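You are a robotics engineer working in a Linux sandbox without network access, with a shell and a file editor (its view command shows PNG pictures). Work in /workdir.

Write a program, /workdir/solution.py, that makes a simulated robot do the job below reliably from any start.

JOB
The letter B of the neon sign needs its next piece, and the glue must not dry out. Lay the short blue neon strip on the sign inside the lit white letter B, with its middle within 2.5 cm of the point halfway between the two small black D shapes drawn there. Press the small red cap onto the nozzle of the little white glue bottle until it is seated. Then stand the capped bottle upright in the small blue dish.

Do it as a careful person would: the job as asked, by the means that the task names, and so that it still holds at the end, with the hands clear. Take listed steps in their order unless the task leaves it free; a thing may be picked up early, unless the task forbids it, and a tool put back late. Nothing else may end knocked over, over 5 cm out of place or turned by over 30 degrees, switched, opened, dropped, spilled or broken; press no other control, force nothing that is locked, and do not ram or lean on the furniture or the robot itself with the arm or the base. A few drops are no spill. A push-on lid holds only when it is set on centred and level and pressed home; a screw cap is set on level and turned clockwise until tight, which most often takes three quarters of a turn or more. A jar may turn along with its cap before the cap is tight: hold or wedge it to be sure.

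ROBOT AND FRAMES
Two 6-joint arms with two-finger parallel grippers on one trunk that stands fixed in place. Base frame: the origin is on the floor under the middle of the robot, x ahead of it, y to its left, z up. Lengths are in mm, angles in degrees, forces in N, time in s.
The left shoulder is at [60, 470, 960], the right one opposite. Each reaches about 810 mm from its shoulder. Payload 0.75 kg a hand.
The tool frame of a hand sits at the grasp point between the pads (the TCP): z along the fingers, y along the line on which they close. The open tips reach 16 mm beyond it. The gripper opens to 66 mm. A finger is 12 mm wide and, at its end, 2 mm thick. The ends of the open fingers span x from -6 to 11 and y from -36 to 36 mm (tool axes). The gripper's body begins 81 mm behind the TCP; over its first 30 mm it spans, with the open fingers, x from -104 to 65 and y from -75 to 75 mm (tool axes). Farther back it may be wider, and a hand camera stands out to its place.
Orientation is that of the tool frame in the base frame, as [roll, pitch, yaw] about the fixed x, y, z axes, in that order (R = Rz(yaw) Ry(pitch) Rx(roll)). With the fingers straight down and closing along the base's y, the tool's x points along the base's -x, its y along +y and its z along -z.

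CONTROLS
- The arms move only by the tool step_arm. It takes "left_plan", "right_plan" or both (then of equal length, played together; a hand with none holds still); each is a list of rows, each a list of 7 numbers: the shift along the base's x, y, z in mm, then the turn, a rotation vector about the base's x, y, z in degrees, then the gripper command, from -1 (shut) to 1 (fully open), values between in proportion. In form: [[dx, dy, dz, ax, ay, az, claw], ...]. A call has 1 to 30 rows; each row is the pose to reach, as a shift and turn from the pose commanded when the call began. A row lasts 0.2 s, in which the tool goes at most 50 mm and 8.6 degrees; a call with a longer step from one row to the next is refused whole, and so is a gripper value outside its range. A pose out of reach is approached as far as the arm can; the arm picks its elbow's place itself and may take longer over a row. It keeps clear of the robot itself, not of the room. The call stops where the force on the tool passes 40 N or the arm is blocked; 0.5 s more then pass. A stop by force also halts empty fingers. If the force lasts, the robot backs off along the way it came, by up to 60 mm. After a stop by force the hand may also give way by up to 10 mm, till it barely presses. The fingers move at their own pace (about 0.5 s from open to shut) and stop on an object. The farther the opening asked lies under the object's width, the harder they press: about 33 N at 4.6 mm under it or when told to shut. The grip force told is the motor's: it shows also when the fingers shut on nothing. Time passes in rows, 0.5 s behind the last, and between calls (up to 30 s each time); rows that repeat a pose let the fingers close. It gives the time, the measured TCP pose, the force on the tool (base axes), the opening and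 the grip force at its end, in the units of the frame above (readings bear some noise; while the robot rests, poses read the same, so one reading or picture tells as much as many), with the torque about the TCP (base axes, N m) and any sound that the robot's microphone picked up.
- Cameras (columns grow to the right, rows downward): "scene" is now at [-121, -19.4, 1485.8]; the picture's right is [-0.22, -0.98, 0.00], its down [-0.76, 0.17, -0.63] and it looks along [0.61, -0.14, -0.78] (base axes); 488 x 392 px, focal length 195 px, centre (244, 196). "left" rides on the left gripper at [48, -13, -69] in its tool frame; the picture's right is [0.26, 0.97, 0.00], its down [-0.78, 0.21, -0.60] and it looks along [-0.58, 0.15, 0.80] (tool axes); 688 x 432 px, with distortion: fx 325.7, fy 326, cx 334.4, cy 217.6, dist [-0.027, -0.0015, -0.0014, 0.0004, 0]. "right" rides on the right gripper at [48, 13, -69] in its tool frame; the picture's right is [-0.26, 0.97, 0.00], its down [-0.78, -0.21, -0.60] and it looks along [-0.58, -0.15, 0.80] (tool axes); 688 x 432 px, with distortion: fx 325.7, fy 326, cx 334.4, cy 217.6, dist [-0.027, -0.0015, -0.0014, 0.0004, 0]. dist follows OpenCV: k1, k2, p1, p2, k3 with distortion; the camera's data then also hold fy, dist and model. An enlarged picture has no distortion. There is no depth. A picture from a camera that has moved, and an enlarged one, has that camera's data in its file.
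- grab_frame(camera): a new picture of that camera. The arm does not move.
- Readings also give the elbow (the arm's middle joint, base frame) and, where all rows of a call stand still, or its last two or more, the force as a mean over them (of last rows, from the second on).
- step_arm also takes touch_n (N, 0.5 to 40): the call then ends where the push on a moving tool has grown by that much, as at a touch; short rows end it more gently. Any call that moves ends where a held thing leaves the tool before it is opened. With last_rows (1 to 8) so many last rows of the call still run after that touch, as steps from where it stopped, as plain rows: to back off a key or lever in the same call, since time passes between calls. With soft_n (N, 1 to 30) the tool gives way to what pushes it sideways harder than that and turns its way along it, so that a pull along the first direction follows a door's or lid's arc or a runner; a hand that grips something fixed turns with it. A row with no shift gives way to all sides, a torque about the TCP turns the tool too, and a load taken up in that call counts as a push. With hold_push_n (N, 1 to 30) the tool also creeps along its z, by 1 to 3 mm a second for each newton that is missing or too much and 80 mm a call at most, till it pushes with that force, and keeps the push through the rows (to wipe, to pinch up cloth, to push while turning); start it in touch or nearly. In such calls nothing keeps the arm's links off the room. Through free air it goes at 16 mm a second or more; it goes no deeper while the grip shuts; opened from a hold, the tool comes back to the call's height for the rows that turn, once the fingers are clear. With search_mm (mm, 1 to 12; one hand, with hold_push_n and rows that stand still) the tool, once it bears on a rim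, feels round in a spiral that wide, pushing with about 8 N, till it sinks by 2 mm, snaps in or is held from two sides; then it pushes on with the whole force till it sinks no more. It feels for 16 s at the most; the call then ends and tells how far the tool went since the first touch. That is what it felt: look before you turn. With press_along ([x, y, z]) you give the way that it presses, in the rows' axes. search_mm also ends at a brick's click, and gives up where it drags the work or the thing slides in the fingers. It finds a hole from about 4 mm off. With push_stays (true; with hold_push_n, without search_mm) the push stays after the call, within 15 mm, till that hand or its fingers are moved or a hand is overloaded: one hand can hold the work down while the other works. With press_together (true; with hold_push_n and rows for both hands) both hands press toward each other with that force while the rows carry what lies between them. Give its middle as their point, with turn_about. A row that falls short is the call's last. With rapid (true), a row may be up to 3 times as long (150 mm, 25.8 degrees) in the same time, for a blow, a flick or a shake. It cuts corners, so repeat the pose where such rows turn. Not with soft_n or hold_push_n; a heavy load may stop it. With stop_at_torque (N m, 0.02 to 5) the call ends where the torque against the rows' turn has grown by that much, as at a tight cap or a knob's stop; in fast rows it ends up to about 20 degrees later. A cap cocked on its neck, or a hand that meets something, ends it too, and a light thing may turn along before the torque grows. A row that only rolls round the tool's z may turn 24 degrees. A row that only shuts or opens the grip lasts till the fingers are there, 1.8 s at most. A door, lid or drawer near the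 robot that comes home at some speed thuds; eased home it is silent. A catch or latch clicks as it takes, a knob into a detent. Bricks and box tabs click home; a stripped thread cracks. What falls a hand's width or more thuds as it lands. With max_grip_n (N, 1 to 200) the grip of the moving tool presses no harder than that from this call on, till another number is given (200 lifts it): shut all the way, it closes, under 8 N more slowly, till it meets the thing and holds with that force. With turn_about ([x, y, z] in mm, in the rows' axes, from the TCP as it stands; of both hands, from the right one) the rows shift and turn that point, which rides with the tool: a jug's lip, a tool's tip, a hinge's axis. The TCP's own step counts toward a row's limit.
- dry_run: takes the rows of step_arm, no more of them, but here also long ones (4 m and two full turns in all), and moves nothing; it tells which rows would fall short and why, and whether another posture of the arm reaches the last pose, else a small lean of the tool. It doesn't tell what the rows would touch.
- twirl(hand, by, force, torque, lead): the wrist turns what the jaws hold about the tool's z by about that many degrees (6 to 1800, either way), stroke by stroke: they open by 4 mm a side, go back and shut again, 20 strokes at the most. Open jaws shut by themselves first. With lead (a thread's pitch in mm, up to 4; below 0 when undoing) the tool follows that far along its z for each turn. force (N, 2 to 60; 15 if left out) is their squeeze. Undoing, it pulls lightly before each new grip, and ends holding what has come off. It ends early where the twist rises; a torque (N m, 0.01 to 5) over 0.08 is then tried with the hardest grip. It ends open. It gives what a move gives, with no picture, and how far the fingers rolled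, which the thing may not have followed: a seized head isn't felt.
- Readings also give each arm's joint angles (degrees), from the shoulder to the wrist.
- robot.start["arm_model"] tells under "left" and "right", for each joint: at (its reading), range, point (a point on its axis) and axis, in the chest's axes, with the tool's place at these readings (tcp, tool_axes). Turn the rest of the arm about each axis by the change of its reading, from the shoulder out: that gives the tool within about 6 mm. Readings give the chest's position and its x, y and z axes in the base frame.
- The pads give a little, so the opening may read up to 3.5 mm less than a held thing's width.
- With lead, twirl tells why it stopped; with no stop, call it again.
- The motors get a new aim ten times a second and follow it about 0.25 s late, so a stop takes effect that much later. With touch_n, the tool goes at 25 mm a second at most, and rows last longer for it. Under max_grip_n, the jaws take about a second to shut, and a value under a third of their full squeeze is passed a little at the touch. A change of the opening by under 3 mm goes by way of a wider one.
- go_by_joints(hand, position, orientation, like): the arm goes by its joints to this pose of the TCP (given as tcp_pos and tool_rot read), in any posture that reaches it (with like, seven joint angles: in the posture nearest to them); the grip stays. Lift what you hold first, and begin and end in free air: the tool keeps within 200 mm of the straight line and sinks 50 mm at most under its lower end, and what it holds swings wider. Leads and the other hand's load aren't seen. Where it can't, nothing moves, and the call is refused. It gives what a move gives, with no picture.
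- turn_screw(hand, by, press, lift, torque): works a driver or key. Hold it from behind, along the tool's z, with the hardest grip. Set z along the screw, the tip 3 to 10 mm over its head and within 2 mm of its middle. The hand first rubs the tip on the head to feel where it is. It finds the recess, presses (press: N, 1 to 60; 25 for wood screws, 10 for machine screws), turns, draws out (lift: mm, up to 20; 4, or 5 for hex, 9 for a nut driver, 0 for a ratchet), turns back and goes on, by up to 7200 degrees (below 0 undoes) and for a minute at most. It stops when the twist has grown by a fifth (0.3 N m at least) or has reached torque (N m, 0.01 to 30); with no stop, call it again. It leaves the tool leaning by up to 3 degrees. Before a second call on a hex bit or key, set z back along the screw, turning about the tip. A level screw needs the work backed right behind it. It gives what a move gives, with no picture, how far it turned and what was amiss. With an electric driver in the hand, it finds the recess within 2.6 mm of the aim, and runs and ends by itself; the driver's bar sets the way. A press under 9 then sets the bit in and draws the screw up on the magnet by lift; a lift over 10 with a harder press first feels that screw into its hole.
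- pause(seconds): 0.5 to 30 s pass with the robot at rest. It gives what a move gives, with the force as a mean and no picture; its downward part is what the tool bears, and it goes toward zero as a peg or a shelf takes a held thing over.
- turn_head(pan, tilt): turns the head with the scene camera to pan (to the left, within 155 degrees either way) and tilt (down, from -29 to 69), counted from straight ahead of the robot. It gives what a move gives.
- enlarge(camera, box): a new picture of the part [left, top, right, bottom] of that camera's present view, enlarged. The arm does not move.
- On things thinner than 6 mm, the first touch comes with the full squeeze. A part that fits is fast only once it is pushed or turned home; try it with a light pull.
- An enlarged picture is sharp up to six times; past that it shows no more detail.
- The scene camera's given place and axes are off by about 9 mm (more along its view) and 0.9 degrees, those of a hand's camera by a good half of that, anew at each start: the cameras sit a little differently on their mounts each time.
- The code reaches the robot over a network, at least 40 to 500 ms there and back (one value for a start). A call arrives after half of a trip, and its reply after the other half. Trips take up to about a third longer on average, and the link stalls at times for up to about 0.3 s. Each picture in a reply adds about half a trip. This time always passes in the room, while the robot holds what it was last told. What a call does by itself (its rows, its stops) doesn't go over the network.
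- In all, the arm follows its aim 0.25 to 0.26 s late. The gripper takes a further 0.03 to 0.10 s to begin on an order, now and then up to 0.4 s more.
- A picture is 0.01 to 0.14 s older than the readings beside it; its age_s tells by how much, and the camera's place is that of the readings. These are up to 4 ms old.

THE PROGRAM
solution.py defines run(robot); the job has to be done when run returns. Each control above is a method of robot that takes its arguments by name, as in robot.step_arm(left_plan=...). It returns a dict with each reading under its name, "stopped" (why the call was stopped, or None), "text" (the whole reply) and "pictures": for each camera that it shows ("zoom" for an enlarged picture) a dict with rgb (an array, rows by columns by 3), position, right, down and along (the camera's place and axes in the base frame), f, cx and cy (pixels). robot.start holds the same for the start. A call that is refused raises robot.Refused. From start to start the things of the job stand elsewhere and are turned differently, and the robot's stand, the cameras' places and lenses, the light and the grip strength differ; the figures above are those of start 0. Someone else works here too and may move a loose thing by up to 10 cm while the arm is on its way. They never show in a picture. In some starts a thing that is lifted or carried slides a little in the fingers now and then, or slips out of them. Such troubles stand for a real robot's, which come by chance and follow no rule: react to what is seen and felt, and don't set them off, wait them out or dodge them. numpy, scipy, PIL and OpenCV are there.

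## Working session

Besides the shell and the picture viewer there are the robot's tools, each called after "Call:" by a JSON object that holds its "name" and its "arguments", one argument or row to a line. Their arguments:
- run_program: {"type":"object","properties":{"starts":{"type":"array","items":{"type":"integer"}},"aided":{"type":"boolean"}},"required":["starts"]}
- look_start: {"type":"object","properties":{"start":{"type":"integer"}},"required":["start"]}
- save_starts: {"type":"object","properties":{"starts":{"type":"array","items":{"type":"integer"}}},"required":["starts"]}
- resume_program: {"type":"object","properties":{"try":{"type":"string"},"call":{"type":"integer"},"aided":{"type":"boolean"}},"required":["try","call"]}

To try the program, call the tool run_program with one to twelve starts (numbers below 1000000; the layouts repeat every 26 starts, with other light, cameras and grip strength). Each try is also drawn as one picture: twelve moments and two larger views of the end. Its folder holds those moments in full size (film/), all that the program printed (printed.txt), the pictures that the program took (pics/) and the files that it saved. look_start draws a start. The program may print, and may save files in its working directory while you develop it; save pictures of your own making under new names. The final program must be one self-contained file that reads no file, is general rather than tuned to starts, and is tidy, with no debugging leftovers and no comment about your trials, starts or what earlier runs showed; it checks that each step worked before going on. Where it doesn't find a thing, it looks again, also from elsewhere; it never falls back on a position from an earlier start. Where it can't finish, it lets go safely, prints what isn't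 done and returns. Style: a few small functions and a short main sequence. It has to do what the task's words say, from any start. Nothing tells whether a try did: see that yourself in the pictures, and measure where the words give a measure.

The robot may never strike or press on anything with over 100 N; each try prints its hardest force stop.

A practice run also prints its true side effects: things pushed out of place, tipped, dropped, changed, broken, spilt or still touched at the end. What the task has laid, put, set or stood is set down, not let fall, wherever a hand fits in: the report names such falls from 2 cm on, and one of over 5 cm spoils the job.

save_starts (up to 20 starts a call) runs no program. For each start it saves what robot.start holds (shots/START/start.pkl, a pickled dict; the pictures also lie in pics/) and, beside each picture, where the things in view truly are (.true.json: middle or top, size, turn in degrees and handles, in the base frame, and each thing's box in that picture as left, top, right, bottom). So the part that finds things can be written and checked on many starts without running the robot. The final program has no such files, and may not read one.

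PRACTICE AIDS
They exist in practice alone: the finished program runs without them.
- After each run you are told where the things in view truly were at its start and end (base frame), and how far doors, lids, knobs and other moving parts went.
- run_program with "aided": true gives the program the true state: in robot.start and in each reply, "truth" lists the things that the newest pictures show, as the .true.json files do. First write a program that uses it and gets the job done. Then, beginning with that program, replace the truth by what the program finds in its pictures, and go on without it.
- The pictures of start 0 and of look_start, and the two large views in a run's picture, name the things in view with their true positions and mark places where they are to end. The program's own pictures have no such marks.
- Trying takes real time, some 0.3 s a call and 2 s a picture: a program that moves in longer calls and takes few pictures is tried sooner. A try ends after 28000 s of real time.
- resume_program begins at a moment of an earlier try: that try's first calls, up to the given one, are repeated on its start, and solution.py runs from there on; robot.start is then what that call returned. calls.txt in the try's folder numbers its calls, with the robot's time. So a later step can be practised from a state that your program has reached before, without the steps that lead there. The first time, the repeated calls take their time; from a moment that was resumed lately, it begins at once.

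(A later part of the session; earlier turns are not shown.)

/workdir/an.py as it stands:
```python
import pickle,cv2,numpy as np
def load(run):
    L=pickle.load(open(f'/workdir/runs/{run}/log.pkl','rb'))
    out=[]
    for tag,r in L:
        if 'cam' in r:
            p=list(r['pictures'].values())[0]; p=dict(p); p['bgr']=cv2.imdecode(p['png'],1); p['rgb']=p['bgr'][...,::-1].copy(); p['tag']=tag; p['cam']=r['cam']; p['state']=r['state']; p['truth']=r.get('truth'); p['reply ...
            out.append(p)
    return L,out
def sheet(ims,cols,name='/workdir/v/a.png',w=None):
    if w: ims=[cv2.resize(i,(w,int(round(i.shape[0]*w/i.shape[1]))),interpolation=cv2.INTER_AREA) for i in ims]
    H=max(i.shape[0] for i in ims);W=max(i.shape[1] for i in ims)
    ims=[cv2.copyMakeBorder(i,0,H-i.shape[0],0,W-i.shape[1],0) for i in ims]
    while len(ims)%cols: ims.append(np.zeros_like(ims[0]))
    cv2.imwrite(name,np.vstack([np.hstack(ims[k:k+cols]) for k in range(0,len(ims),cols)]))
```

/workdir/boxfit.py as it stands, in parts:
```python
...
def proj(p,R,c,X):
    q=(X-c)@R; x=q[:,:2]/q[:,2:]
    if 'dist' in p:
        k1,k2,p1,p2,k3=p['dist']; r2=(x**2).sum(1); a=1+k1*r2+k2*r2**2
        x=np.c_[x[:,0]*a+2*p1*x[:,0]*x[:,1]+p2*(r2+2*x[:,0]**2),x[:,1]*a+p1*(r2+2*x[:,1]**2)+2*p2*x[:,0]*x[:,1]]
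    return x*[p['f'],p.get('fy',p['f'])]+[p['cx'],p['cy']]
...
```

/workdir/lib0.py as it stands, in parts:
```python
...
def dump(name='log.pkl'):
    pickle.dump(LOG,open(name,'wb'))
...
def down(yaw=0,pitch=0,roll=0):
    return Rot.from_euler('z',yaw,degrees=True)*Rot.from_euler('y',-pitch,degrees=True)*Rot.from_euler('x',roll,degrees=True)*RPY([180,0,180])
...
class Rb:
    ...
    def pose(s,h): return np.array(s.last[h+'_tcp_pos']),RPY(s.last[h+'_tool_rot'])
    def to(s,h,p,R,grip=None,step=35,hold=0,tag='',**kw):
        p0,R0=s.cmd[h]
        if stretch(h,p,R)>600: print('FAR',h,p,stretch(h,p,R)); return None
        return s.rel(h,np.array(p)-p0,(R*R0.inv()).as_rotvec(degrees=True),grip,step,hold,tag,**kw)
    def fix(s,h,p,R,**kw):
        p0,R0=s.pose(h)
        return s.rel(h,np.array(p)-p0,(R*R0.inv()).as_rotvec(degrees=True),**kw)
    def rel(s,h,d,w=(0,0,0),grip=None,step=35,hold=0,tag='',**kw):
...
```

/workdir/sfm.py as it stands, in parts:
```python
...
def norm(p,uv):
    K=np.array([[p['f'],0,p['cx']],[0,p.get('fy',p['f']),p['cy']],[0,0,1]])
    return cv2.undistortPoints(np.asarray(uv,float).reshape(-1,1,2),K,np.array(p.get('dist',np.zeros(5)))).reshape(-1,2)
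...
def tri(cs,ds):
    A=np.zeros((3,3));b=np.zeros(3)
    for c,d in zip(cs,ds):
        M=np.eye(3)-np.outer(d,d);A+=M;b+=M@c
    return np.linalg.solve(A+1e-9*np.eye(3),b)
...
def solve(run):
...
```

```bash
cd /workdir; cat > gauge.py <<'E'
from sfm import *
def blobs(m):
    n,l,st,ce=cv2.connectedComponentsWithStats(m.astype(np.uint8)); return [(st[i],ce[i],l==i) for i in range(1,n) if st[i][4]>15]
def gauge(run):
    L,P=load(run); P=[p for p in P if p['tag']=='pic']
    S=pickle.load(open(f'runs/{run}/sfm.pkl','rb')); Rs,cs,X=S['Rs'],S['cs'],S['X'][S['good']]
    T={t['name']:t for p in P for t in p['truth']}
    cnt=np.bincount(S['ci'][S['en']<1.5])
    LM={'cap':np.array(T['glue cap']['centre'])+[0,0,-1.5],'strip':np.array(T['blue neon piece']['centre'])+[3,0,0],'noz':np.array(T['glue bottle']['centre'])+[0,0,29]}
    est={}
    for name,x in LM.items():
        C=[];D=[]
        for i,p in enumerate(P):
            if cnt[i]<60: continue
            h=cv2.cvtColor(p['bgr'],cv2.COLOR_BGR2HSV).astype(int)
            m={'cap':((h[...,0]<8)|(h[...,0]>172))&(h[...,1]>130)&(h[...,2]>60),'strip':(abs(h[...,0]-106)<10)&(h[...,1]>60)&(h[...,2]>70),'noz':(abs(h[...,0]-20)<10)&(h[...,1]>55)&(h[...,2]>70)}[name]
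            if ((x-cs[i])@Rs[i])[2]<40: continue
            u=proj(p,Rs[i],cs[i],x[None])[0]
            B=[b for b in blobs(m) if np.linalg.norm(b[1]-u)<25]
            if not B: continue
            b=max(B,key=lambda b:b[0][4]); d=Rs[i]@np.r_[norm(p,b[1])[0],1]
            C.append(cs[i]);D.append(d/np.linalg.norm(d))
        C=np.array(C);D=np.array(D);k=np.ones(len(C),bool)
        for _ in range(6):
            y=tri(C[k],D[k]); e=np.linalg.norm(np.cross(y-C,D),axis=1); k=e<=max(np.percentile(e,65),0.7)
        est[name]=y; print(name,len(C),y.round(1),x,np.median(e).round(2))
    # table plane
    best=None; rng=np.random.default_rng(0)
    Y=X[(X[:,1]>T['neon sign']['centre'][1]+440)|(X[:,0]<T['neon sign']['centre'][0]-180)]
    for _ in range(3000):
        a,b,c=Y[rng.choice(len(Y),3,replace=False)]; n=np.cross(b-a,c-a); n/=np.linalg.norm(n)
        k=abs((Y-a)@n)<0.7
        if best is None or k.sum()>best.sum(): best=k
    Z=Y[best]; print('plane',len(Z),np.ptp(Z,axis=0).round())
    A=np.array([est[k] for k in LM]);B=np.array([LM[k] for k in LM]); o=np.array([450,0,850.])
    def tf(x,Q): return (1+x[6])*(Q-o)@Rot.from_rotvec(x[:3]).as_matrix().T+o+x[3:6]
    r=least_squares(lambda x:np.r_[(tf(x,A)-B).ravel(),2*(tf(x,Z)[:,2]-850)],np.zeros(7))
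    print(np.degrees(r.x[:3]).round(2),r.x[3:].round(3),r.fun[:9].round(1))
    Rs=Rot.from_rotvec(r.x[:3]).as_matrix()@Rs; cs=tf(r.x,cs)
    out=[dict(R=Rs[i],c=cs[i],R0=S['R0'][i],c0=S['c0'][i],cam=p['cam'],state=p['state'],n=cnt[i]) for i,p in enumerate(P)]
    pickle.dump((out,L[0][1]['arm_model']),open(f'runs/{run}/true.pkl','wb'))
    return out
for run in sys.argv[1:]:
    out=gauge(run)
    if run==sys.argv[1]:
      for o in out:
        h=o['cam']; Rt=Rot.from_euler('xyz',o['state'][h+'_tool_rot'],degrees=True).as_matrix(); t=np.array(o['state'][h+'_tcp_pos'])
        dR=o['R']@o['R0'].T; tt=o['c']+dR@(t-o['c0'])
        print(h[0],o['n'],np.round(o['state'][h+'_joint angles']).astype(int),'rot',Rot.from_matrix(dR).as_rotvec(degrees=True).round(1),'tool',(Rt.T@Rot.from_matrix(dR).as_rotvec(degrees=True)).round(1),'tcp',(tt-t).round(1))
E
python3 gauge.py 004_start0 004_start26 004_start3
```

```text
cap 26 [370.5 -50.8 874.1] [380.  -60.  864.5] 0.22
strip 38 [564.4 -17.9 874.2] [581. -20. 860.] 0.4
noz 25 [424.1  54.8 925.6] [432.  52. 919.] 0.84
plane 59 [415. 437.  11.]
[-1.4  -0.19  1.73] [ 11.201  -5.634 -13.24    0.049] [-0.6 -0.8 -1.4  0.6 -0.1  2.9 -0.   0.9 -4.5]
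r 92 [ 46  39   0  43 -13  78  48] rot [-3.2 -0.5  1.5] tool [ 2.3 -0.4 -2.6] tcp [ 7.8 -9.6 -4. ]
r 202 [49 11  0 86  6 66 32] rot [-2.7 -0.9  2.5] tool [ 2.3  0.5 -3. ] tcp [ 5.1 -9.3 -7.7]
r 125 [ 35  18   0  77  18  72 -16] rot [-2.4 -0.4  2.7] tool [ 1.1  2.1 -2.8] tcp [ 5.8 -5.5 -7.5]
r 136 [ 64  13   0  86 -13  62  67] rot [-3.  -1.6  2. ] tool [ 2.2 -1.  -3.1] tcp [ 7.  -9.4 -5.6]
r 123 [40 26  0 60  8 79 10] rot [-2.7 -0.5  2.2] tool [ 2.1  1.3 -2.6] tcp [ 6.6 -7.1 -6.7]
r 163 [ 44  -1   0 103  10  52 -12] rot [-2.7 -0.9  2.7] tool [ 0.9  1.8 -3.4] tcp [ 6.8 -4.9 -7.5]
r 145 [ 45  -1   0 103   0  50   2] rot [-3.  -0.8  2.5] tool [ 1.3  1.5 -3.4] tcp [ 8.1 -6.7 -6. ]
r 81 [42 40  0 41 -4 75 43] rot [-3.1 -0.5  1.6] tool [ 2.3 -0.1 -2.7] tcp [ 7.2 -8.4 -6.4]
r 79 [39 41  0 43  2 94 44] rot [-2.7 -0.1  2.1] tool [ 2.7 -0.2 -2.1] tcp [  3.9 -11.1  -5.4]
r 131 [60 21  0 77 -2 64 18] rot [-2.7 -1.3  2.4] tool [ 2.   1.  -3.1] tcp [ 8.4 -6.3 -6.4]
r 125 [39 22  0 73 -1 65 16] rot [-3.  -0.4  2.3] tool [ 2.  1. -3.] tcp [ 8.  -8.3 -5.8]
r 199 [51 13  0 87  4 73 34] rot [-2.6 -0.8  2.6] tool [ 2.6  0.2 -2.8] tcp [  5.2 -11.1  -7. ]
r 150 [48 21  0 76 16 77 -6] rot [-2.2 -0.8  2.7] tool [ 1.7  1.9 -2.6] tcp [ 4.9 -6.  -8.1]
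r 128 [ 56  19   0  87 -20  46  39] rot [-3.3 -1.4  1.9] tool [ 2.   0.3 -3.6] tcp [10.1 -6.3 -4.3]
r 45 [33 39  0 41  9 74 -3] rot [-2.9 -0.1  1.8] tool [ 1.4  1.9 -2.5] tcp [ 9.4 -4.2 -5.9]
r 190 [ 56   4   0 100 -10  53  39] rot [-3.  -1.3  2.3] tool [ 2.   0.2 -3.4] tcp [ 8.9 -9.1 -6.3]
r 72 [62 38  0 43  4 84 16] rot [-2.5 -1.5  2. ] tool [ 2.3  1.  -2.5] tcp [ 7.3 -4.7 -7.3]
r 155 [48 14  0 82 15 84 15] rot [-2.1 -0.6  2.8] tool [ 2.3  1.2 -2.4] tcp [ 3.9 -9.8 -7.2]
r 153 [57 29  0 63 -2 87 16] rot [-2.6 -0.8  2.2] tool [ 2.4  1.  -2.4] tcp [ 7.8 -8.4 -4.8]
r 158 [49  7  0 98 12 63 14] rot [-2.4 -0.9  2.9] tool [ 2.1  1.3 -3.1] tcp [ 4.7 -8.8 -8.6]
r 187 [55 21  0 75  0 82 21] rot [-2.5 -0.8  2.5] tool [ 2.5  0.8 -2.5] tcp [ 7.2 -9.9 -5.5]
r 214 [50 10  0 88 -7 68 15] rot [-2.9 -0.7  2.2] tool [ 2.1  1.  -3. ] tcp [ 8.6 -9.2 -4.5]
l 78 [ 44  36   0  52   1 102  24] rot [-2.9  0.5  2.4] tool [ 3.3 -0.5 -1.9] tcp [ 0.4  0.  -3. ]
l 280 [56 30  0 61 -4 88  3] rot [-3.3  1.1  2.4] tool [ 2.9 -1.8 -2.6] tcp [-0.1 -3.3 -1.8]
l 216 [58 24  0 71 -3 78  6] rot [-3.3  1.4  2.6] tool [ 2.8 -1.6 -3. ] tcp [-0.5 -3.6 -0.8]
l 93 [ 35  23   0  79  23  59 -24] rot [-3.3  0.6  3.7] tool [ 0.8 -3.1 -3.8] tcp [ 7.2 -2.1  4.1]
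l 96 [34 35  0 54 16 88 38] rot [-3.   0.4  2.9] tool [ 3.3 -0.1 -2.5] tcp [ 2.2  0.3 -0.1]
l 13 [ 35  37   0  50  -1 102  -9] rot [-3.3  1.3  2.6] tool [ 3.7 -1.3 -2.1] tcp [3.  0.8 0.4]
l 218 [49 20  0 75  4 76 20] rot [-3.3  1.   2.8] tool [ 3.  -1.  -3.1] tcp [ 0.9 -1.9  0.1]
l 129 [ 44  42   0  39  12  82 -13] rot [-3.5  1.1  2.3] tool [ 2.  -2.7 -2.8] tcp [ 4.1 -4.3  3.3]
l 67 [ 74  35   0  58 -34  80  74] rot [-3.2  2.5  1.3] tool [ 2.1  2.5 -2.8] tcp [-1.3  1.6 -2.8]
l 208 [47 20  0 72  8 80 34] rot [-3.2  1.   2.8] tool [ 3.3 -0.2 -2.9] tcp [ 0.1 -1.1  0.3]
l 258 [57 27  0 63  1 78 28] rot [-3.3  1.6  2.5] tool [ 3.1 -0.5 -3.1] tcp [ 0.3 -3.2  0.8]
l 122 [ 46   9   0  94   4  66 -10] rot [-3.4  0.7  3.2] tool [ 1.8 -2.5 -3.6] tcp [ 0.9 -3.7  0. ]
l 232 [57 18  0 79 -8 74 23] rot [-3.4  1.4  2.4] tool [ 3.  -0.7 -3.2] tcp [ 0.  -1.7 -1.6]
l 270 [52 20  0 74  7 77 15] rot [-3.1  1.3  2.8] tool [ 2.9 -1.3 -3. ] tcp [ 0.2 -3.4  0.5]
l 189 [50 30  0 58 15 90 28] rot [-2.9  1.3  2.8] tool [ 3.4 -0.6 -2.5] tcp [-0.5 -3.1  1.2]
l 61 [ 27  23   0  76  28  70 -40] rot [-3.   0.2  3.7] tool [ 0.1 -3.4 -3.3] tcp [ 7.1 -2.6  5.1]
l 303 [55 26  0 64 -2 89 20] rot [-3.2  1.2  2.4] tool [ 3.3 -0.8 -2.5] tcp [-1.  -1.8 -2.2]
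l 145 [ 43  26   0  66   4  82 -17] rot [-3.4  0.6  2.7] tool [ 2.  -2.7 -2.8] tcp [ 2.3 -3.8 -0.1]
l 154 [42 26  0 72 -1 46 24] rot [-3.9  0.9  2.6] tool [ 1.9 -1.2 -4.2] tcp [6.8 2.1 3.9]
l 224 [ 57  35   0  45 -16  92  49] rot [-3.3  1.3  1.5] tool [ 2.8  1.1 -2.4] tcp [ 1.3  0.2 -1.2]
l 178 [ 66  18   0  76 -16  63  29] rot [-3.4  2.1  2.1] tool [ 2.5 -0.4 -3.7] tcp [ 0.3 -3.5  0.8]
l 226 [54 30  0 57  1 89 48] rot [-3.2  1.4  2.3] tool [ 3.2  0.9 -2.6] tcp [-0.9 -1.  -0.7]
cap 28 [377.8 -52.7 868.3] [380.  -60.  864.5] 0.26
strip 38 [573.6 -18.8 868.6] [581. -20. 860.] 0.41
noz 23 [431.3  54.4 921.6] [432.  52. 919.] 0.59
plane 46 [547. 529.  11.]
[-0.99  0.19  1.54] [ 2.818 -4.397 -6.322  0.034] [-0.3 -0.6 -0.7  0.1 -0.   2.8  0.2  0.6 -2.2]
cap 28 [328.6 -11.6 867.3] [330.  -10.  864.5] 0.33
strip 37 [520.8  29.3 865. ] [531.  30. 860.] 0.47
noz 30 [347.2 102.3 914.2] [350. 107. 919.] 1.15
plane 67 [519. 602.   6.]
[ 0.34 -0.33 -0.58] [ 7.092  0.023 -3.648  0.05 ] [-0.5 -1.  -0.8  0.7 -0.1  2.7 -0.1  1.1 -5.2]
```

```bash
cd /workdir; cat > errmodel.py <<'E'
import pickle,sys,numpy as np
from scipy.spatial.transform import Rotation as Rot
from scipy.optimize import least_squares
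J=[0,1,3,4,5,6]
def chain(m,q):
    R=np.eye(3);t=np.zeros(3);ax=[];pt=[]
    for j in J:
        a=np.array(m['axis'][j]);p=np.array(m['point'][j])
        ax.append(R@a);pt.append(R@p+t+[0,0,960])
        Rj=Rot.from_rotvec(a*np.radians(q[j]-m['at'][j])).as_matrix()
        t=R@(p-Rj@p)+t;R=R@Rj
    return np.array(ax),np.array(pt),R@np.array(m['tcp'])+t+[0,0,960],R@np.array(m['tool_axes']).T
def main(run,mode):
    out,M=pickle.load(open(f'runs/{run}/true.pkl','rb'))
    out=[o for o in out if o['n']>70]
    for o in out:
        h=o['cam'];o['ax'],o['pt'],tcp,Rt=chain(M[h],o['state'][h+'_joint angles']);o['Rt']=Rt;o['tcp']=np.array(o['state'][h+'_tcp_pos'])
        o['fk']=tcp-o['tcp']
        pts=o['pt']; cm=[(pts[1]+pts[2])/2,(pts[2]+pts[4])/2,(pts[4]+tcp)/2]; ms=[0.8,0.9,0.9]
        first={1:0,2:1,3:2,4:2,5:3,0:3}
        o['tau']=np.array([sum(np.cross(c-pts[j],[0,0,-9.81e-3*m])@o['ax'][j] for c,m in list(zip(cm,ms))[first[j]:]) for j in range(6)])
    o0=np.array([450,0,850.])
    def res(x,show=False):
        r=[];G=Rot.from_rotvec(np.radians(x[:3])).as_matrix()
        for o in out:
            y=x[7:25] if o['cam']=='right' else x[25:]
            dq=np.radians(y[:6]+(y[12:18]*o['tau'] if 'sag' in mode else 0))
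            w=dq@o['ax']+o['Rt']@np.radians(y[6:9]); c=o['c0']+(np.cross(o['ax'],o['c0']-o['pt'])*dq[:,None]).sum(0)+o['Rt']@y[9:12]
            R=Rot.from_rotvec(w).as_matrix()@o['R0']
            r.append(np.r_[Rot.from_matrix(G@o['R']@R.T).as_rotvec(degrees=True)*4,G@(o['c']-o0)*(1+x[6])+o0+x[3:6]-c])
        r=np.array(r)
        if show: return r
        pr=np.r_[x[:3]/0.3,x[3:6]/2,x[6]/0.1]
        for y in (x[7:25],x[25:]): pr=np.r_[pr,y[:6]/10,y[6:9]/3,y[9:12]/10,y[12:]/5]
        return np.r_[r.ravel(),pr]
    s=least_squares(res,np.zeros(43),loss='soft_l1');x=s.x;r=res(x,True)
    np.set_printoptions(suppress=True,linewidth=200)
    print(run,mode,'rms deg',(r[:,:3].std(0)/4).round(2),'mm',r[:,3:].std(0).round(2),'gauge',x[:7].round(3),'fk',np.abs([o['fk'] for o in out]).max())
    for y in (x[7:25],x[25:]): print('   dq',y[:6].round(2),'mount',y[6:9].round(2),y[9:12].round(1),'sag',y[12:].round(2))
if __name__=='__main__':
  for run in sys.argv[1:]:
    for mode in ('off','sag'): main(run,mode)
E
python3 errmodel.py 004_start0 004_start26 004_start3
```

```text
004_start0 off rms deg [0.06 0.05 0.04] mm [0.2  0.29 0.35] gauge [ 0.078  0.033 -0.597 -0.813 -4.447  0.352 -0.014] fk 0.8687630968069016
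   dq [-0.02 -0.04  0.14 -1.9   1.69 -1.87] mount [-0.03 -0.24  0.22] [-2.8 -5.3  7.5] sag [ 0. -0.  0. -0. -0.  0.]
   dq [-0.35 -0.43  0.34  2.93 -1.78  1.26] mount [-0.22  0.   -0.25] [-3.3  2.9  6.2] sag [0. 0. 0. 0. 0. 0.]
004_start0 sag rms deg [0.06 0.05 0.04] mm [0.21 0.3  0.3 ] gauge [ 0.106  0.041 -0.574 -0.859 -3.639  0.424 -0.014] fk 0.8687630968069016
   dq [ 0.01  0.21 -0.46 -1.87  1.69 -1.85] mount [-0.01 -0.22  0.2 ] [-2.9 -5.2  7.1] sag [ 0.   -0.02  0.13 -0.17 -0.28  0.  ]
   dq [-0.39 -0.75  1.3   2.93 -1.77  1.25] mount [-0.21 -0.02 -0.24] [-3.2  2.9  6.1] sag [ 0.    0.03 -0.21  0.18  0.07  0.  ]
004_start26 off rms deg [0.06 0.05 0.06] mm [0.36 0.37 0.42] gauge [ 0.14  -0.334 -0.592 -0.646 -4.943  0.305 -0.016] fk 0.8685991167297971
   dq [-0.03  0.09  0.06 -1.95  1.68 -1.24] mount [-0.07 -0.31 -0.2 ] [1.8 2.  6.6] sag [ 0. -0.  0. -0. -0.  0.]
   dq [-0.33 -0.5   0.32  2.9  -1.8   1.69] mount [-0.13 -0.05  0.11] [-2.4 -5.3 -0.2] sag [0. 0. 0. 0. 0. 0.]
004_start26 sag rms deg [0.06 0.05 0.06] mm [0.37 0.38 0.39] gauge [ 0.162 -0.346 -0.571 -0.443 -4.479  0.103 -0.017] fk 0.8685991167297971
   dq [-0.03  0.41 -0.18 -1.92  1.67 -1.26] mount [-0.06 -0.34 -0.21] [1.8 2.1 6.4] sag [ 0.   -0.03  0.04 -0.03 -0.17 -0.  ]
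   dq [-0.36 -0.48  0.27  2.89 -1.78  1.67] mount [-0.13 -0.09  0.11] [-2.4 -5.3 -0. ] sag [-0.   -0.    0.02  0.16  0.02  0.  ]
004_start3 off rms deg [0.05 0.04 0.04] mm [0.25 0.27 0.45] gauge [-0.497  0.121  0.026 -1.287  1.431 -1.01  -0.016] fk 0.6800057715912544
   dq [-0.49  0.09 -0.36  1.8   0.22  1.11] mount [0.22 0.09 0.01] [-1. -0. -4.] sag [-0. -0.  0. -0. -0.  0.]
   dq [ 0.99  0.05  0.49 -2.99 -0.9   0.31] mount [ 0.53 -0.38 -0.73] [ 5.   6.9 -3.5] sag [0. 0. 0. 0. 0. 0.]
004_start3 sag rms deg [0.05 0.04 0.04] mm [0.25 0.27 0.43] gauge [-0.507  0.102  0.03  -1.178  1.26  -1.15  -0.016] fk 0.6800057715912544
   dq [-0.5   0.08 -0.23  1.79  0.23  1.08] mount [0.21 0.06 0.02] [-1.1 -0.  -4. ] sag [ 0.    0.   -0.02  0.07 -0.08 -0.  ]
   dq [ 0.99  0.22  0.29 -2.98 -0.91  0.31] mount [ 0.52 -0.41 -0.73] [ 5.1  6.9 -3.3] sag [ 0.   -0.02  0.04  0.03  0.07  0.  ]
```

```bash
cd /workdir; cat > lag.py <<'E'
from errmodel import *
from an import load
np.set_printoptions(suppress=True,linewidth=200,precision=2)
def ik(m,q,p,R):
    q=np.array(q,float)
    for _ in range(8):
        ax,pt,t,Rt=chain(m,q)
        Jm=np.r_[np.cross(ax,t-pt).T,ax.T]
        q[J]+=np.degrees(np.linalg.solve(Jm,np.r_[p-t,Rot.from_matrix(R@Rt.T).as_rotvec()]))
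    return q
if __name__=='__main__':
  L,_=load(sys.argv[1]);M=L[0][1]['arm_model']
  prev={h:np.array(L[0][1][h+'_joint angles']) for h in M}
  for tag,r in L:
    if 'cmd' not in r: continue
    h,p,R=r['cmd']
    if h!=sys.argv[2]: continue
    q=np.array(r[h+'_joint angles']); qm=ik(M[h],q,np.array(r[h+'_tcp_pos']),Rot.from_euler('xyz',r[h+'_tool_rot'],degrees=True).as_matrix()); qc=ik(M[h],q,p,R)
    print('q',q[J].round().astype(int),'moved',(q-prev[h])[J].round(1),'cmd-meas',(qc-qm)[J],'fkq',(qm-q)[J]);prev[h]=q
E
python3 lag.py 004_start0 right
```

```text
q [ 46  39  43 -13  78  48] moved [-14.4  27.2 -26.9 -13.3 -20.6 -11.9] cmd-meas [ 0.17  0.86 -1.5  -0.8   0.27  0.28] fkq [ 0.04 -0.04  0.08  0.02 -0.07 -0.02]
q [49 11 86  6 66 32] moved [  3.1 -28.1  43.   19.6 -11.6 -15.6] cmd-meas [ 0.63 -1.49  0.19 -0.85 -0.19  0.66] fkq [ 0.    0.03 -0.01  0.04 -0.05  0.02]
q [ 35  18  77  18  72 -16] moved [-13.6   6.6  -9.3  11.7   5.6 -48.2] cmd-meas [ 0.4   0.37 -0.35 -0.94 -0.76  0.2 ] fkq [ 0.03  0.04 -0.01  0.05  0.02 -0.07]
q [ 64  13  86 -13  62  67] moved [ 28.9  -4.5   9.1 -30.9  -9.8  82.5] cmd-meas [ 0.2   0.92 -1.48  0.04  0.67  0.41] fkq [-0.02  0.02 -0.01 -0.05  0.01  0.04]
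q [40 26 60  8 79 10] moved [-24.1  12.8 -25.9  21.1  17.2 -56.5] cmd-meas [ 0.5   0.57 -0.77 -0.93  0.14  0.35] fkq [-0.07  0.01  0.02 -0.02 -0.02  0.03]
q [ 44  -1 103  10  52 -12] moved [  4.6 -27.1  42.5   2.3 -27.2 -22. ] cmd-meas [ 0.67 -1.57  1.03 -1.04 -1.59  0.55] fkq [ 0.07  0.05 -0.02 -0.03  0.01  0.11]
q [ 45  -1 103   0  50   2] moved [  0.3   0.    0.7 -10.1  -1.4  14.3] cmd-meas [ 0.7   0.16  0.39 -1.79 -0.98  1.69] fkq [ 0.02 -0.03 -0.06 -0.03  0.1  -0.01]
q [42 40 41 -4 75 43] moved [ -2.9  41.4 -62.5  -4.6  24.5  40.1] cmd-meas [-0.09  1.53 -2.84 -0.31  1.34  0.34] fkq [ 0.05  0.11 -0.29  0.    0.15  0.01]
q [39 41 43  2 94 44] moved [-2.7  0.1  2.3  5.7 19.2  1.1] cmd-meas [ 0.07 -1.1  -1.51 -0.18  1.09  0.27] fkq [ 0.04  0.06 -0.09 -0.07  0.02  0.01]
q [60 21 77 -2 64 18] moved [ 20.6 -19.4  33.8  -3.2 -30.2 -26. ] cmd-meas [ 0.36 -1.32 -0.29 -0.96 -0.03  0.45] fkq [-0.01 -0.01  0.06 -0.03 -0.04 -0.05]
q [39 22 73 -1 65 16] moved [-20.7   1.1  -4.2   0.9   1.2  -1.7] cmd-meas [ 0.29  0.78 -0.83 -1.15 -0.22  0.85] fkq [ 0.01  0.03 -0.04  0.01 -0.1  -0.07]
q [51 13 87  4 73 34] moved [12.  -9.  14.4  4.3  8.2 18.4] cmd-meas [ 0.5  -0.62 -0.57 -0.51  0.35  0.78] fkq [-0.02  0.    0.04  0.04 -0.09  0.02]
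q [48 21 76 16 77 -6] moved [ -3.5   7.9 -11.6  12.6   3.8 -39.9] cmd-meas [ 0.4   0.41 -0.43 -0.99 -0.52  0.13] fkq [-0.02  0.03 -0.    0.02  0.01  0.  ]
q [ 56  19  87 -20  46  39] moved [  8.6  -1.9  11.9 -36.4 -31.4  44.7] cmd-meas [ 0.53 -0.74  0.03 -1.47 -0.17  1.62] fkq [-0.01  0.05  0.04  0.15  0.   -0.13]
q [33 39 41  9 74 -3] moved [-22.8  19.8 -46.4  29.6  28.7 -42.4] cmd-meas [ 0.39  0.6  -1.37 -1.19  0.12  0.45] fkq [ 0.04  0.07 -0.    0.03 -0.02  0.02]
q [ 56   4 100 -10  53  39] moved [ 22.9 -35.1  59.2 -19.6 -21.9  42.1] cmd-meas [ 0.36 -1.24 -0.16 -0.94  0.06  0.77] fkq [ 0.01  0.01 -0.01 -0.01  0.04  0.01]
q [62 38 43  4 84 16] moved [  5.9  34.5 -57.4  13.8  31.  -22.5] cmd-meas [ 0.34  0.07  0.01 -0.5  -0.15 -0.03] fkq [ 0.03  0.   -0.02 -0.11 -0.06  0.02]
q [48 14 82 15 84 15] moved [-14.3 -24.6  39.3  11.2   0.8  -1.3] cmd-meas [ 0.24 -0.98  0.17 -0.32 -0.47 -0.13] fkq [-0.05 -0.07  0.03 -0.01 -0.03 -0.07]
q [57 29 63 -2 87 16] moved [  9.2  14.9 -19.2 -16.6   2.2   0.6] cmd-meas [ 0.52  1.08 -1.57 -0.96  0.53  0.33] fkq [-0.04 -0.05  0.16 -0.03 -0.1   0.03]
q [49  7 98 12 63 14] moved [ -7.9 -22.   35.5  14.  -24.   -1.8] cmd-meas [ 0.38 -1.09  0.25 -0.81 -0.88  0.35] fkq [-0.04  0.    0.02 -0.02 -0.01 -0.09]
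q [55 21 75  0 82 21] moved [  5.7  14.5 -23.1 -11.8  18.9   6.8] cmd-meas [ 0.41  1.25 -1.49 -0.7   0.48  0.64] fkq [ 0.02  0.03  0.01  0.05 -0.03  0.01]
q [50 10 88 -7 68 15] moved [ -5.1 -11.4  12.6  -7.7 -13.3  -5.9] cmd-meas [ 0.15 -1.2  -0.03 -1.25 -0.39  0.59] fkq [-0.02 -0.04  0.04  0.07 -0.08  0.01]
q [50 10 88 -8 68 15] moved [ 0.  -0.1  0.  -0.2 -0.1  0. ] cmd-meas [ 0.13 -1.15 -0.11 -0.94 -0.33  0.54] fkq [-0.01  0.01  0.12 -0.05 -0.04  0.06]
q [50 10 88 -8 68 15] moved [0.  0.  0.1 0.  0.  0. ] cmd-meas [ 0.12 -1.13 -0.08 -0.93 -0.38  0.54] fkq [ 0.   -0.01 -0.01 -0.05  0.02  0.06]
q [50 10 88 -8 68 15] moved [ 0.  -0.1  0.   0.   0.1  0. ] cmd-meas [ 0.2  -1.05 -0.05 -1.06 -0.46  0.67] fkq [-0.07  0.01 -0.04  0.08 -0.01 -0.07]
q [50 10 88 -8 68 15] moved [0. 0. 0. 0. 0. 0.] cmd-meas [ 0.2  -1.02 -0.06 -1.07 -0.48  0.68] fkq [-0.07 -0.02 -0.04  0.08  0.02 -0.08]
q [50 10 88 -8 68 15] moved [-0.1 -0.1  0.   0.  -0.1  0. ] cmd-meas [ 0.18 -0.92 -0.14 -1.04 -0.4   0.65] fkq [ 0.04 -0.02  0.05  0.05  0.03 -0.05]
q [50 10 88 -8 68 15] moved [0.  0.  0.  0.1 0.  0. ] cmd-meas [ 0.16 -0.94 -0.08 -1.01 -0.46  0.53] fkq [ 0.06 -0.   -0.01 -0.08  0.09  0.07]
q [ 40 -18 105   0  93  40] moved [ -9.4 -27.4  16.6   7.7  24.9  24.9] cmd-meas [ 0.03 -0.38  0.47 -0.15  0.04  0.62] fkq [ 0.02  0.01  0.02 -0.02  0.08 -0.02]
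```

```bash
cd /workdir; sed -i 's/^LOG=\[\]/LOG=[]\n_out=open("out.txt","w")\ndef print(*a): _out.write(" ".join(map(str,a))+"\\n"); _out.flush()/' lib0.py; cat lib0.py > solution.py; cat >> solution.py <<'E'
def run(robot):
    b=Rb(robot)
    b.to('left',[260,300,1080],down(),tag='Laway')
    h='right'; p=np.array([400,-20,990.]); R=down(50,20)
    b.to(h,p+[0,0,40],R,tag='go',hold=1)
    b.to(h,p,R,tag='go',hold=1)
    for k in range(2): b.rel(h,[0,0,0],hold=4,tag='wait')
    for ax in ([0,0,1],[.643,.766,0],[-.766,.643,0]):
        for s in (1,1,1,1,1,1,-1,-1,-1,-1,-1,-1):
            b.rel(h,np.array(ax)*s*2.5,hold=1,tag='step')
    rng=np.random.default_rng(0)
    for k in range(5):
        t=p+rng.uniform(-15,15,3)
        for i in range(5):
            b.fix(h,t,R,hold=1,tag='fix'); print('     err',(b.pose(h)[0]-t).round(1),(b.pose(h)[1]*R.inv()).as_rotvec(degrees=True).round(1))
    dump()
E
```

```text
(no output)
```

Call:
{"name": "run_program", "arguments": {
  "starts": [0]
}}

```text
start 0: the program ran to its end; ended at 87 s after 66 calls; force stops 0; side effects: none; picture: runs/005_start0/film.png
truly, at the start (base frame, mm): blue neon piece middle [578.0, -20.0, 860.0], turned 0.0 degrees; neon sign middle [578.0, -426.0, 857.0], turned -90.0 degrees; glue bottle middle [432.0, 52.0, 890.0], turned 13.0 degrees; dish for end caps top [388.0, 183.0, 854.0], turned 82.0 degrees; glue cap middle [380.0, -60.0, 866.0], turned -90.0 degrees; silicone end cap middle [350.0, -393.0, 857.0], turned -120.0 degrees; nearly used up roll of clear tape middle [572.0, 78.0, 873.0], turned -90.0 degrees; short jack lead middle [579.0, 166.0, 852.0]; iron cord middle [617.0, 140.0, 888.0]; yellow and black pliers middle [622.0, -171.0,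 859.0], turned -67.0 degrees; power jack with screw terminals middle [612.0, 171.0, 856.0], turned 160.0 degrees; tube of solder wire middle [500.0, 370.0, 857.0], turned -4.0 degrees; moving handle of the yellow and black pliers middle [637.0, -158.0, 859.0], turned to -0.0 degrees (shut 0.0, open 32.0)
truly, at the end (base frame, mm): blue neon piece middle [578.0, -20.0, 860.0], turned 0.0 degrees; neon sign middle [578.0, -426.0, 857.0], turned -90.0 degrees; glue bottle middle [432.0, 52.0, 890.0], turned 13.0 degrees; dish for end caps top [388.0, 183.0, 854.0], turned 82.0 degrees; nearly used up roll of clear tape middle [572.0, 78.0, 873.0], turned -90.0 degrees; yellow and black pliers middle [622.0, -171.0, 859.0], turned -67.0 degrees; moving handle of the yellow and black pliers middle [637.0, -158.0, 859.0], turned to -0.0 degrees (shut 0.0, open 32.0); iron cord middle [617.0, 140.0, 888.0]; short jack lead middle [579.0, 166.0, 852.0]; power jack with screw terminals middle [612.0, 171.0, 856.0], turned 160.0 degrees; grinding wheel middle [373.0, 545.0, 915.0], turned to 0.0 degrees (shut 0.0, open 360.0); tube of solder wire middle [500.0, 370.0, 857.0], turned -4.0 degrees; black side pliers middle [672.0, -243.0, 859.0], turned -93.0 degrees; soldering station switch middle [746.0, 18.0, 887.0], turned to 12.0 degrees (shut -12.0, open 12.0); temperature dial middle [764.0, 29.0, 916.0], turned to 180.0 degrees (shut 0.0, open 270.0); cap of the black marker middle [538.0, 507.0, 986.0], turned -152.0 degrees
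truly, parts that move: moving handle of the yellow and black pliers turns from 0 (shut) to 32 (open) degrees: -0 at the start, -0 to -0 on the way, -0 at the end; grinding wheel turns from 0 (shut) to 360 (open) degrees: 0 at the start, 0 to 0 on the way, 0 at the end; soldering station switch turns from -12 (shut) to 12 (open) degrees: 12 at the start, 12 to 12 on the way, 12 at the end; temperature dial turns from 0 (shut) to 270 (open) degrees: 180 at the start, 180 to 180 on the way, 180 at the end
```

```bash
cd /workdir; d=$(ls -d runs/* | tail -1); sed 's/ w 6.*//' $d/out.txt | head -41; grep err $d/out.txt
```

```text
Laway l d [-13.1 201.6  -1. ] at [ 261.7  297.3 1081.2] lag [ 1.7 -2.7  1.2] [-0.   0.4  0.1] F [8.4, -7.0, 5.9]
go r d [131.5  89.4 -51.4] at [ 397.4  -23.4 1030.1] lag [-2.6 -3.4  0.1] [0.1 1.3 0.1] F [-12.6, -15.4, -5.3]
go r d [  0.   0. -40.] at [399.3 -21.2 991.5] lag [-0.7 -1.2  1.5] [0.5 1.1 0.1] F [3.4, 6.1, 4.3]
wait r d [0. 0. 0.] at [399.1 -21.4 990.7] lag [-0.9 -1.4  0.7] [0.4 1.1 0.1] F [1.9, 5.0, 5.6]
wait r d [0. 0. 0.] at [399.  -21.7 990.2] lag [-1.  -1.7  0.2] [0.3 1.2 0.1] F [1.6, 2.2, 4.8]
step r d [0.  0.  2.5] at [398.8 -22.1 990. ] lag [-1.2 -2.1 -2.5] [0.2 1.2 0.1] F [-9.5, -12.7, -5.4]
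step r d [0.  0.  2.5] at [398.4 -22.6 990.1] lag [-1.6 -2.6 -4.9] [0.1 1.3 0.1] F [-9.6, -13.5, -6.5]
step r d [0.  0.  2.5] at [398.8 -22.5 993.5] lag [-1.2 -2.5 -4. ] [0.1 1.3 0.1] F [-10.1, -14.8, -6.5]
step r d [0.  0.  2.5] at [398.7 -22.4 995.2] lag [-1.3 -2.4 -4.8] [0.1 1.3 0.1] F [-6.4, -6.5, -3.1]
step r d [0.  0.  2.5] at [399.  -21.9 999.2] lag [-1.  -1.9 -3.3] [0.2 1.3 0. ] F [-12.1, -14.8, -7.0]
step r d [0.  0.  2.5] at [ 399.2  -22.  1002.2] lag [-0.8 -2.  -2.8] [0.2 1.3 0. ] F [-11.5, -14.9, -6.5]
step r d [ 0.   0.  -2.5] at [ 399.4  -21.7 1002. ] lag [-0.6 -1.7 -0.5] [0.3 1.3 0. ] F [3.5, 5.9, 5.9]
step r d [ 0.   0.  -2.5] at [ 399.6  -21.4 1000.4] lag [-0.4 -1.4  0.4] [0.3 1.2 0. ] F [4.2, 7.4, 6.4]
step r d [ 0.   0.  -2.5] at [399.8 -21.  998.9] lag [-0.2 -1.   1.4] [0.4 1.1 0. ] F [5.0, 6.7, 6.3]
step r d [ 0.   0.  -2.5] at [399.4 -21.4 994.7] lag [-0.6 -1.4 -0.3] [0.3 1.2 0. ] F [4.5, 6.3, 6.6]
step r d [ 0.   0.  -2.5] at [399.6 -21.4 992.4] lag [-0.4 -1.4 -0.1] [0.3 1.2 0. ] F [5.9, 6.5, 6.3]
step r d [ 0.   0.  -2.5] at [399.9 -21.3 990.2] lag [-0.1 -1.3  0.2] [0.4 1.1 0. ] F [3.9, 5.7, 5.4]
step r d [1.6 1.9 0. ] at [400.2 -21.  989.9] lag [-1.4 -2.9 -0.1] [0.4 1.1 0. ] F [-13.8, -17.2, -6.0]
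step r d [1.6 1.9 0. ] at [401.4 -18.9 990.1] lag [-1.8 -2.7  0.1] [0.5 1.1 0. ] F [-14.0, -17.2, -6.3]
step r d [1.6 1.9 0. ] at [403.6 -16.5 989.9] lag [-1.2 -2.2 -0.1] [0.4 1.1 0. ] F [-14.4, -19.9, -6.0]
step r d [1.6 1.9 0. ] at [404.8 -14.7 990.7] lag [-1.6 -2.4  0.7] [0.4 1.1 0. ] F [-14.2, -18.1, -6.5]
step r d [1.6 1.9 0. ] at [406.3 -12.9 990.1] lag [-1.7 -2.5  0.1] [0.4 1.1 0. ] F [-14.3, -18.2, -6.3]
step r d [1.6 1.9 0. ] at [407.4 -11.2 990.1] lag [-2.2 -2.7  0.1] [0.5 1.1 0. ] F [-14.1, -19.0, -6.4]
step r d [-1.6 -1.9 -0. ] at [407.3 -11.2 989.7] lag [-0.7 -0.8 -0.3] [0.4 1.1 0. ] F [4.8, 6.4, 5.1]
step r d [-1.6 -1.9 -0. ] at [405.9 -13.3 983.4] lag [-0.5 -1.  -6.6] [-0.2  1.6 -0. ] F [7.8, 11.3, 5.7]
step r d [-1.6 -1.9 -0. ] at [404.6 -15.1 977. ] lag [ -0.2  -0.8 -13. ] [-0.7  2.   0.1] F [12.8, 16.5, 3.8]
step r d [-1.6 -1.9 -0. ] at [403.1 -16.8 971.6] lag [ -0.1  -0.6 -18.4] [-1.2  2.3  0.1] F [15.3, 20.0, 3.6]
step r d [-1.6 -1.9 -0. ] at [401.5 -19.1 970.4] lag [ -0.1  -1.  -19.6] [-1.2  2.4  0.1] F [15.6, 20.6, 3.8]
step r d [-1.6 -1.9 -0. ] at [400.  -20.8 970.5] lag [  0.   -0.8 -19.5] [-1.2  2.4  0.1] F [15.5, 21.0, 2.7]
step r d [-1.9  1.6  0. ] at [399.1 -20.5 970.6] lag [  1.   -2.1 -19.4] [-1.2  2.3  0.2] F [16.7, 19.2, 3.0]
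step r d [-1.9  1.6  0. ] at [396.6 -19.  971.1] lag [  0.4  -2.2 -18.9] [-1.2  2.3  0.1] F [11.1, 14.4, 0.3]
step r d [-1.9  1.6  0. ] at [394.5 -17.4 971.2] lag [  0.2  -2.2 -18.8] [-1.2  2.3  0.1] F [13.2, 16.3, 1.8]
step r d [-1.9  1.6  0. ] at [392.2 -15.9 971.5] lag [ -0.1  -2.3 -18.5] [-1.1  2.3  0.1] F [5.4, 5.8, -4.1]
step r d [-1.9  1.6  0. ] at [390.2 -14.1 972.2] lag [ -0.2  -2.1 -17.8] [-1.1  2.3  0.2] F [4.1, 4.1, -4.8]
step r d [-1.9  1.6  0. ] at [388.6 -13.1 972.6] lag [  0.1  -2.7 -17.4] [-1.   2.2  0.2] F [9.0, 10.6, -1.7]
step r d [ 1.9 -1.6 -0. ] at [388.5 -13.1 973. ] lag [ -1.9  -1.1 -17. ] [-1.   2.2  0.2] F [3.3, 5.9, -3.5]
step r d [ 1.9 -1.6 -0. ] at [390.4 -14.2 973.3] lag [ -1.9  -0.6 -16.7] [-1.   2.1  0. ] F [5.3, 9.6, -1.0]
step r d [ 1.9 -1.6 -0. ] at [392.7 -16.  973.5] lag [ -1.6  -0.8 -16.5] [-1.   2.1  0. ] F [7.9, 12.9, -0.1]
step r d [ 1.9 -1.6 -0. ] at [394.3 -17.3 973.7] lag [ -1.9  -0.5 -16.3] [-1.   2.1  0. ] F [6.7, 8.7, -1.8]
step r d [ 1.9 -1.6 -0. ] at [396.8 -19.1 974.3] lag [ -1.3  -0.7 -15.7] [-0.9  2.   0. ] F [2.7, 4.6, -4.1]
step r d [ 1.9 -1.6 -0. ] at [398.5 -20.3 974.8] lag [ -1.5  -0.3 -15.2] [-0.9  2.   0. ] F [6.7, 10.7, -0.9]
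     err [-0.8  0.2 -3.2] [-0.4  0.3  0.1]
     err [-0.3  0.1 -2.7] [-0.3  0.3  0.1]
     err [1.  0.3 0.6] [ 0.2 -0.1  0. ]
     err [1.6 0.  1.7] [ 0.2 -0.2  0.1]
     err [ 0.7 -1.6 -0.2] [ 0.  -0.1  0.1]
     err [-0.5 -0.3  6.4] [ 0.3 -0.4 -0. ]
     err [-0.8  0.5  6.3] [ 0.5 -0.5 -0.1]
     err [-1.1  0.4  5.3] [ 0.6 -0.2 -0.1]
     err [-0.6  0.1  5. ] [ 0.5 -0.3 -0.2]
     err [ 0.  -0.2 -0.4] [-0.1 -0.1  0.3]
     err [-1.2 -2.6 -4. ] [-0.8  0.4  0.1]
     err [ 0.3  0.  -1.2] [-0.2  0.1  0.2]
     err [ 0.9  0.6 -0.3] [-0.  -0.  -0.1]
     err [1.4 1.5 0.4] [ 0.3 -0.1 -0.2]
     err [ 0.6  0.2 -3.6] [-0.1  0.2 -0.2]
     err [-3.9 -1.8  5.7] [-0.   0.  -0.2]
     err [-0.3  0.2 -0.5] [0.2 0.1 0.3]
     err [ 1.6  0.5 -0.1] [ 0.1 -0.2  0.3]
     err [2.  0.5 0.1] [ 0.1 -0.2 -0. ]
     err [ 1.1 -0.7 -3.2] [-0.1 -0.  -0.1]
     err [  0.5   3.7 -16.3] [-1.2  0.9 -0. ]
     err [-0.6 -0.4 -0.8] [-0.1  0.2 -0.1]
     err [-0.5 -0.8 -0.6] [-0.2  0.3 -0.1]
     err [-0.2 -0.6  0.1] [-0.   0.1 -0.1]
     err [-0.1 -0.6  0.5] [-0.   0.1 -0.1]
```

```bash
cd /workdir; cat > lag2.py <<'E'
from lag import *
L,_=load(sys.argv[1]);M=L[0][1]['arm_model'];h=sys.argv[2]
Q=[];C=[];T=[]
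for tag,r in L:
    if 'cmd' not in r or r['cmd'][0]!=h: continue
    _,p,R=r['cmd'];q=np.array(r[h+'_joint angles']); qm=ik(M[h],q,np.array(r[h+'_tcp_pos']),Rot.from_euler('xyz',r[h+'_tool_rot'],degrees=True).as_matrix()); qc=ik(M[h],q,p,R)
    Q.append(qm[J]);C.append(qc[J])
Q=np.array(Q)[1:];C=np.array(C)[1:]
import cv2
im=np.full((900,1400,3),255,np.uint8)
for j in range(6):
    m=np.median(Q[:,j]);sc=min(20,70/np.abs(np.r_[Q[:,j],C[:,j]]-m).max())
    for A,col in ((Q,(0,0,255)),(C,(255,0,0))):
        pts=np.c_[40+np.arange(len(Q))*(1340/len(Q)),75+150*j-(A[:,j]-m)*sc].astype(np.int32)
        cv2.polylines(im,[pts],False,col,1,cv2.LINE_AA)
        for p in pts: cv2.circle(im,tuple(map(int,p)),2,col,-1)
    cv2.line(im,(20,75+150*j),(20,int(75+150*j-sc)),(0,0,0),3)
cv2.imwrite('v/a.png',im)
E
python3 lag2.py 005_start0 right
```

```text
(no output)
```

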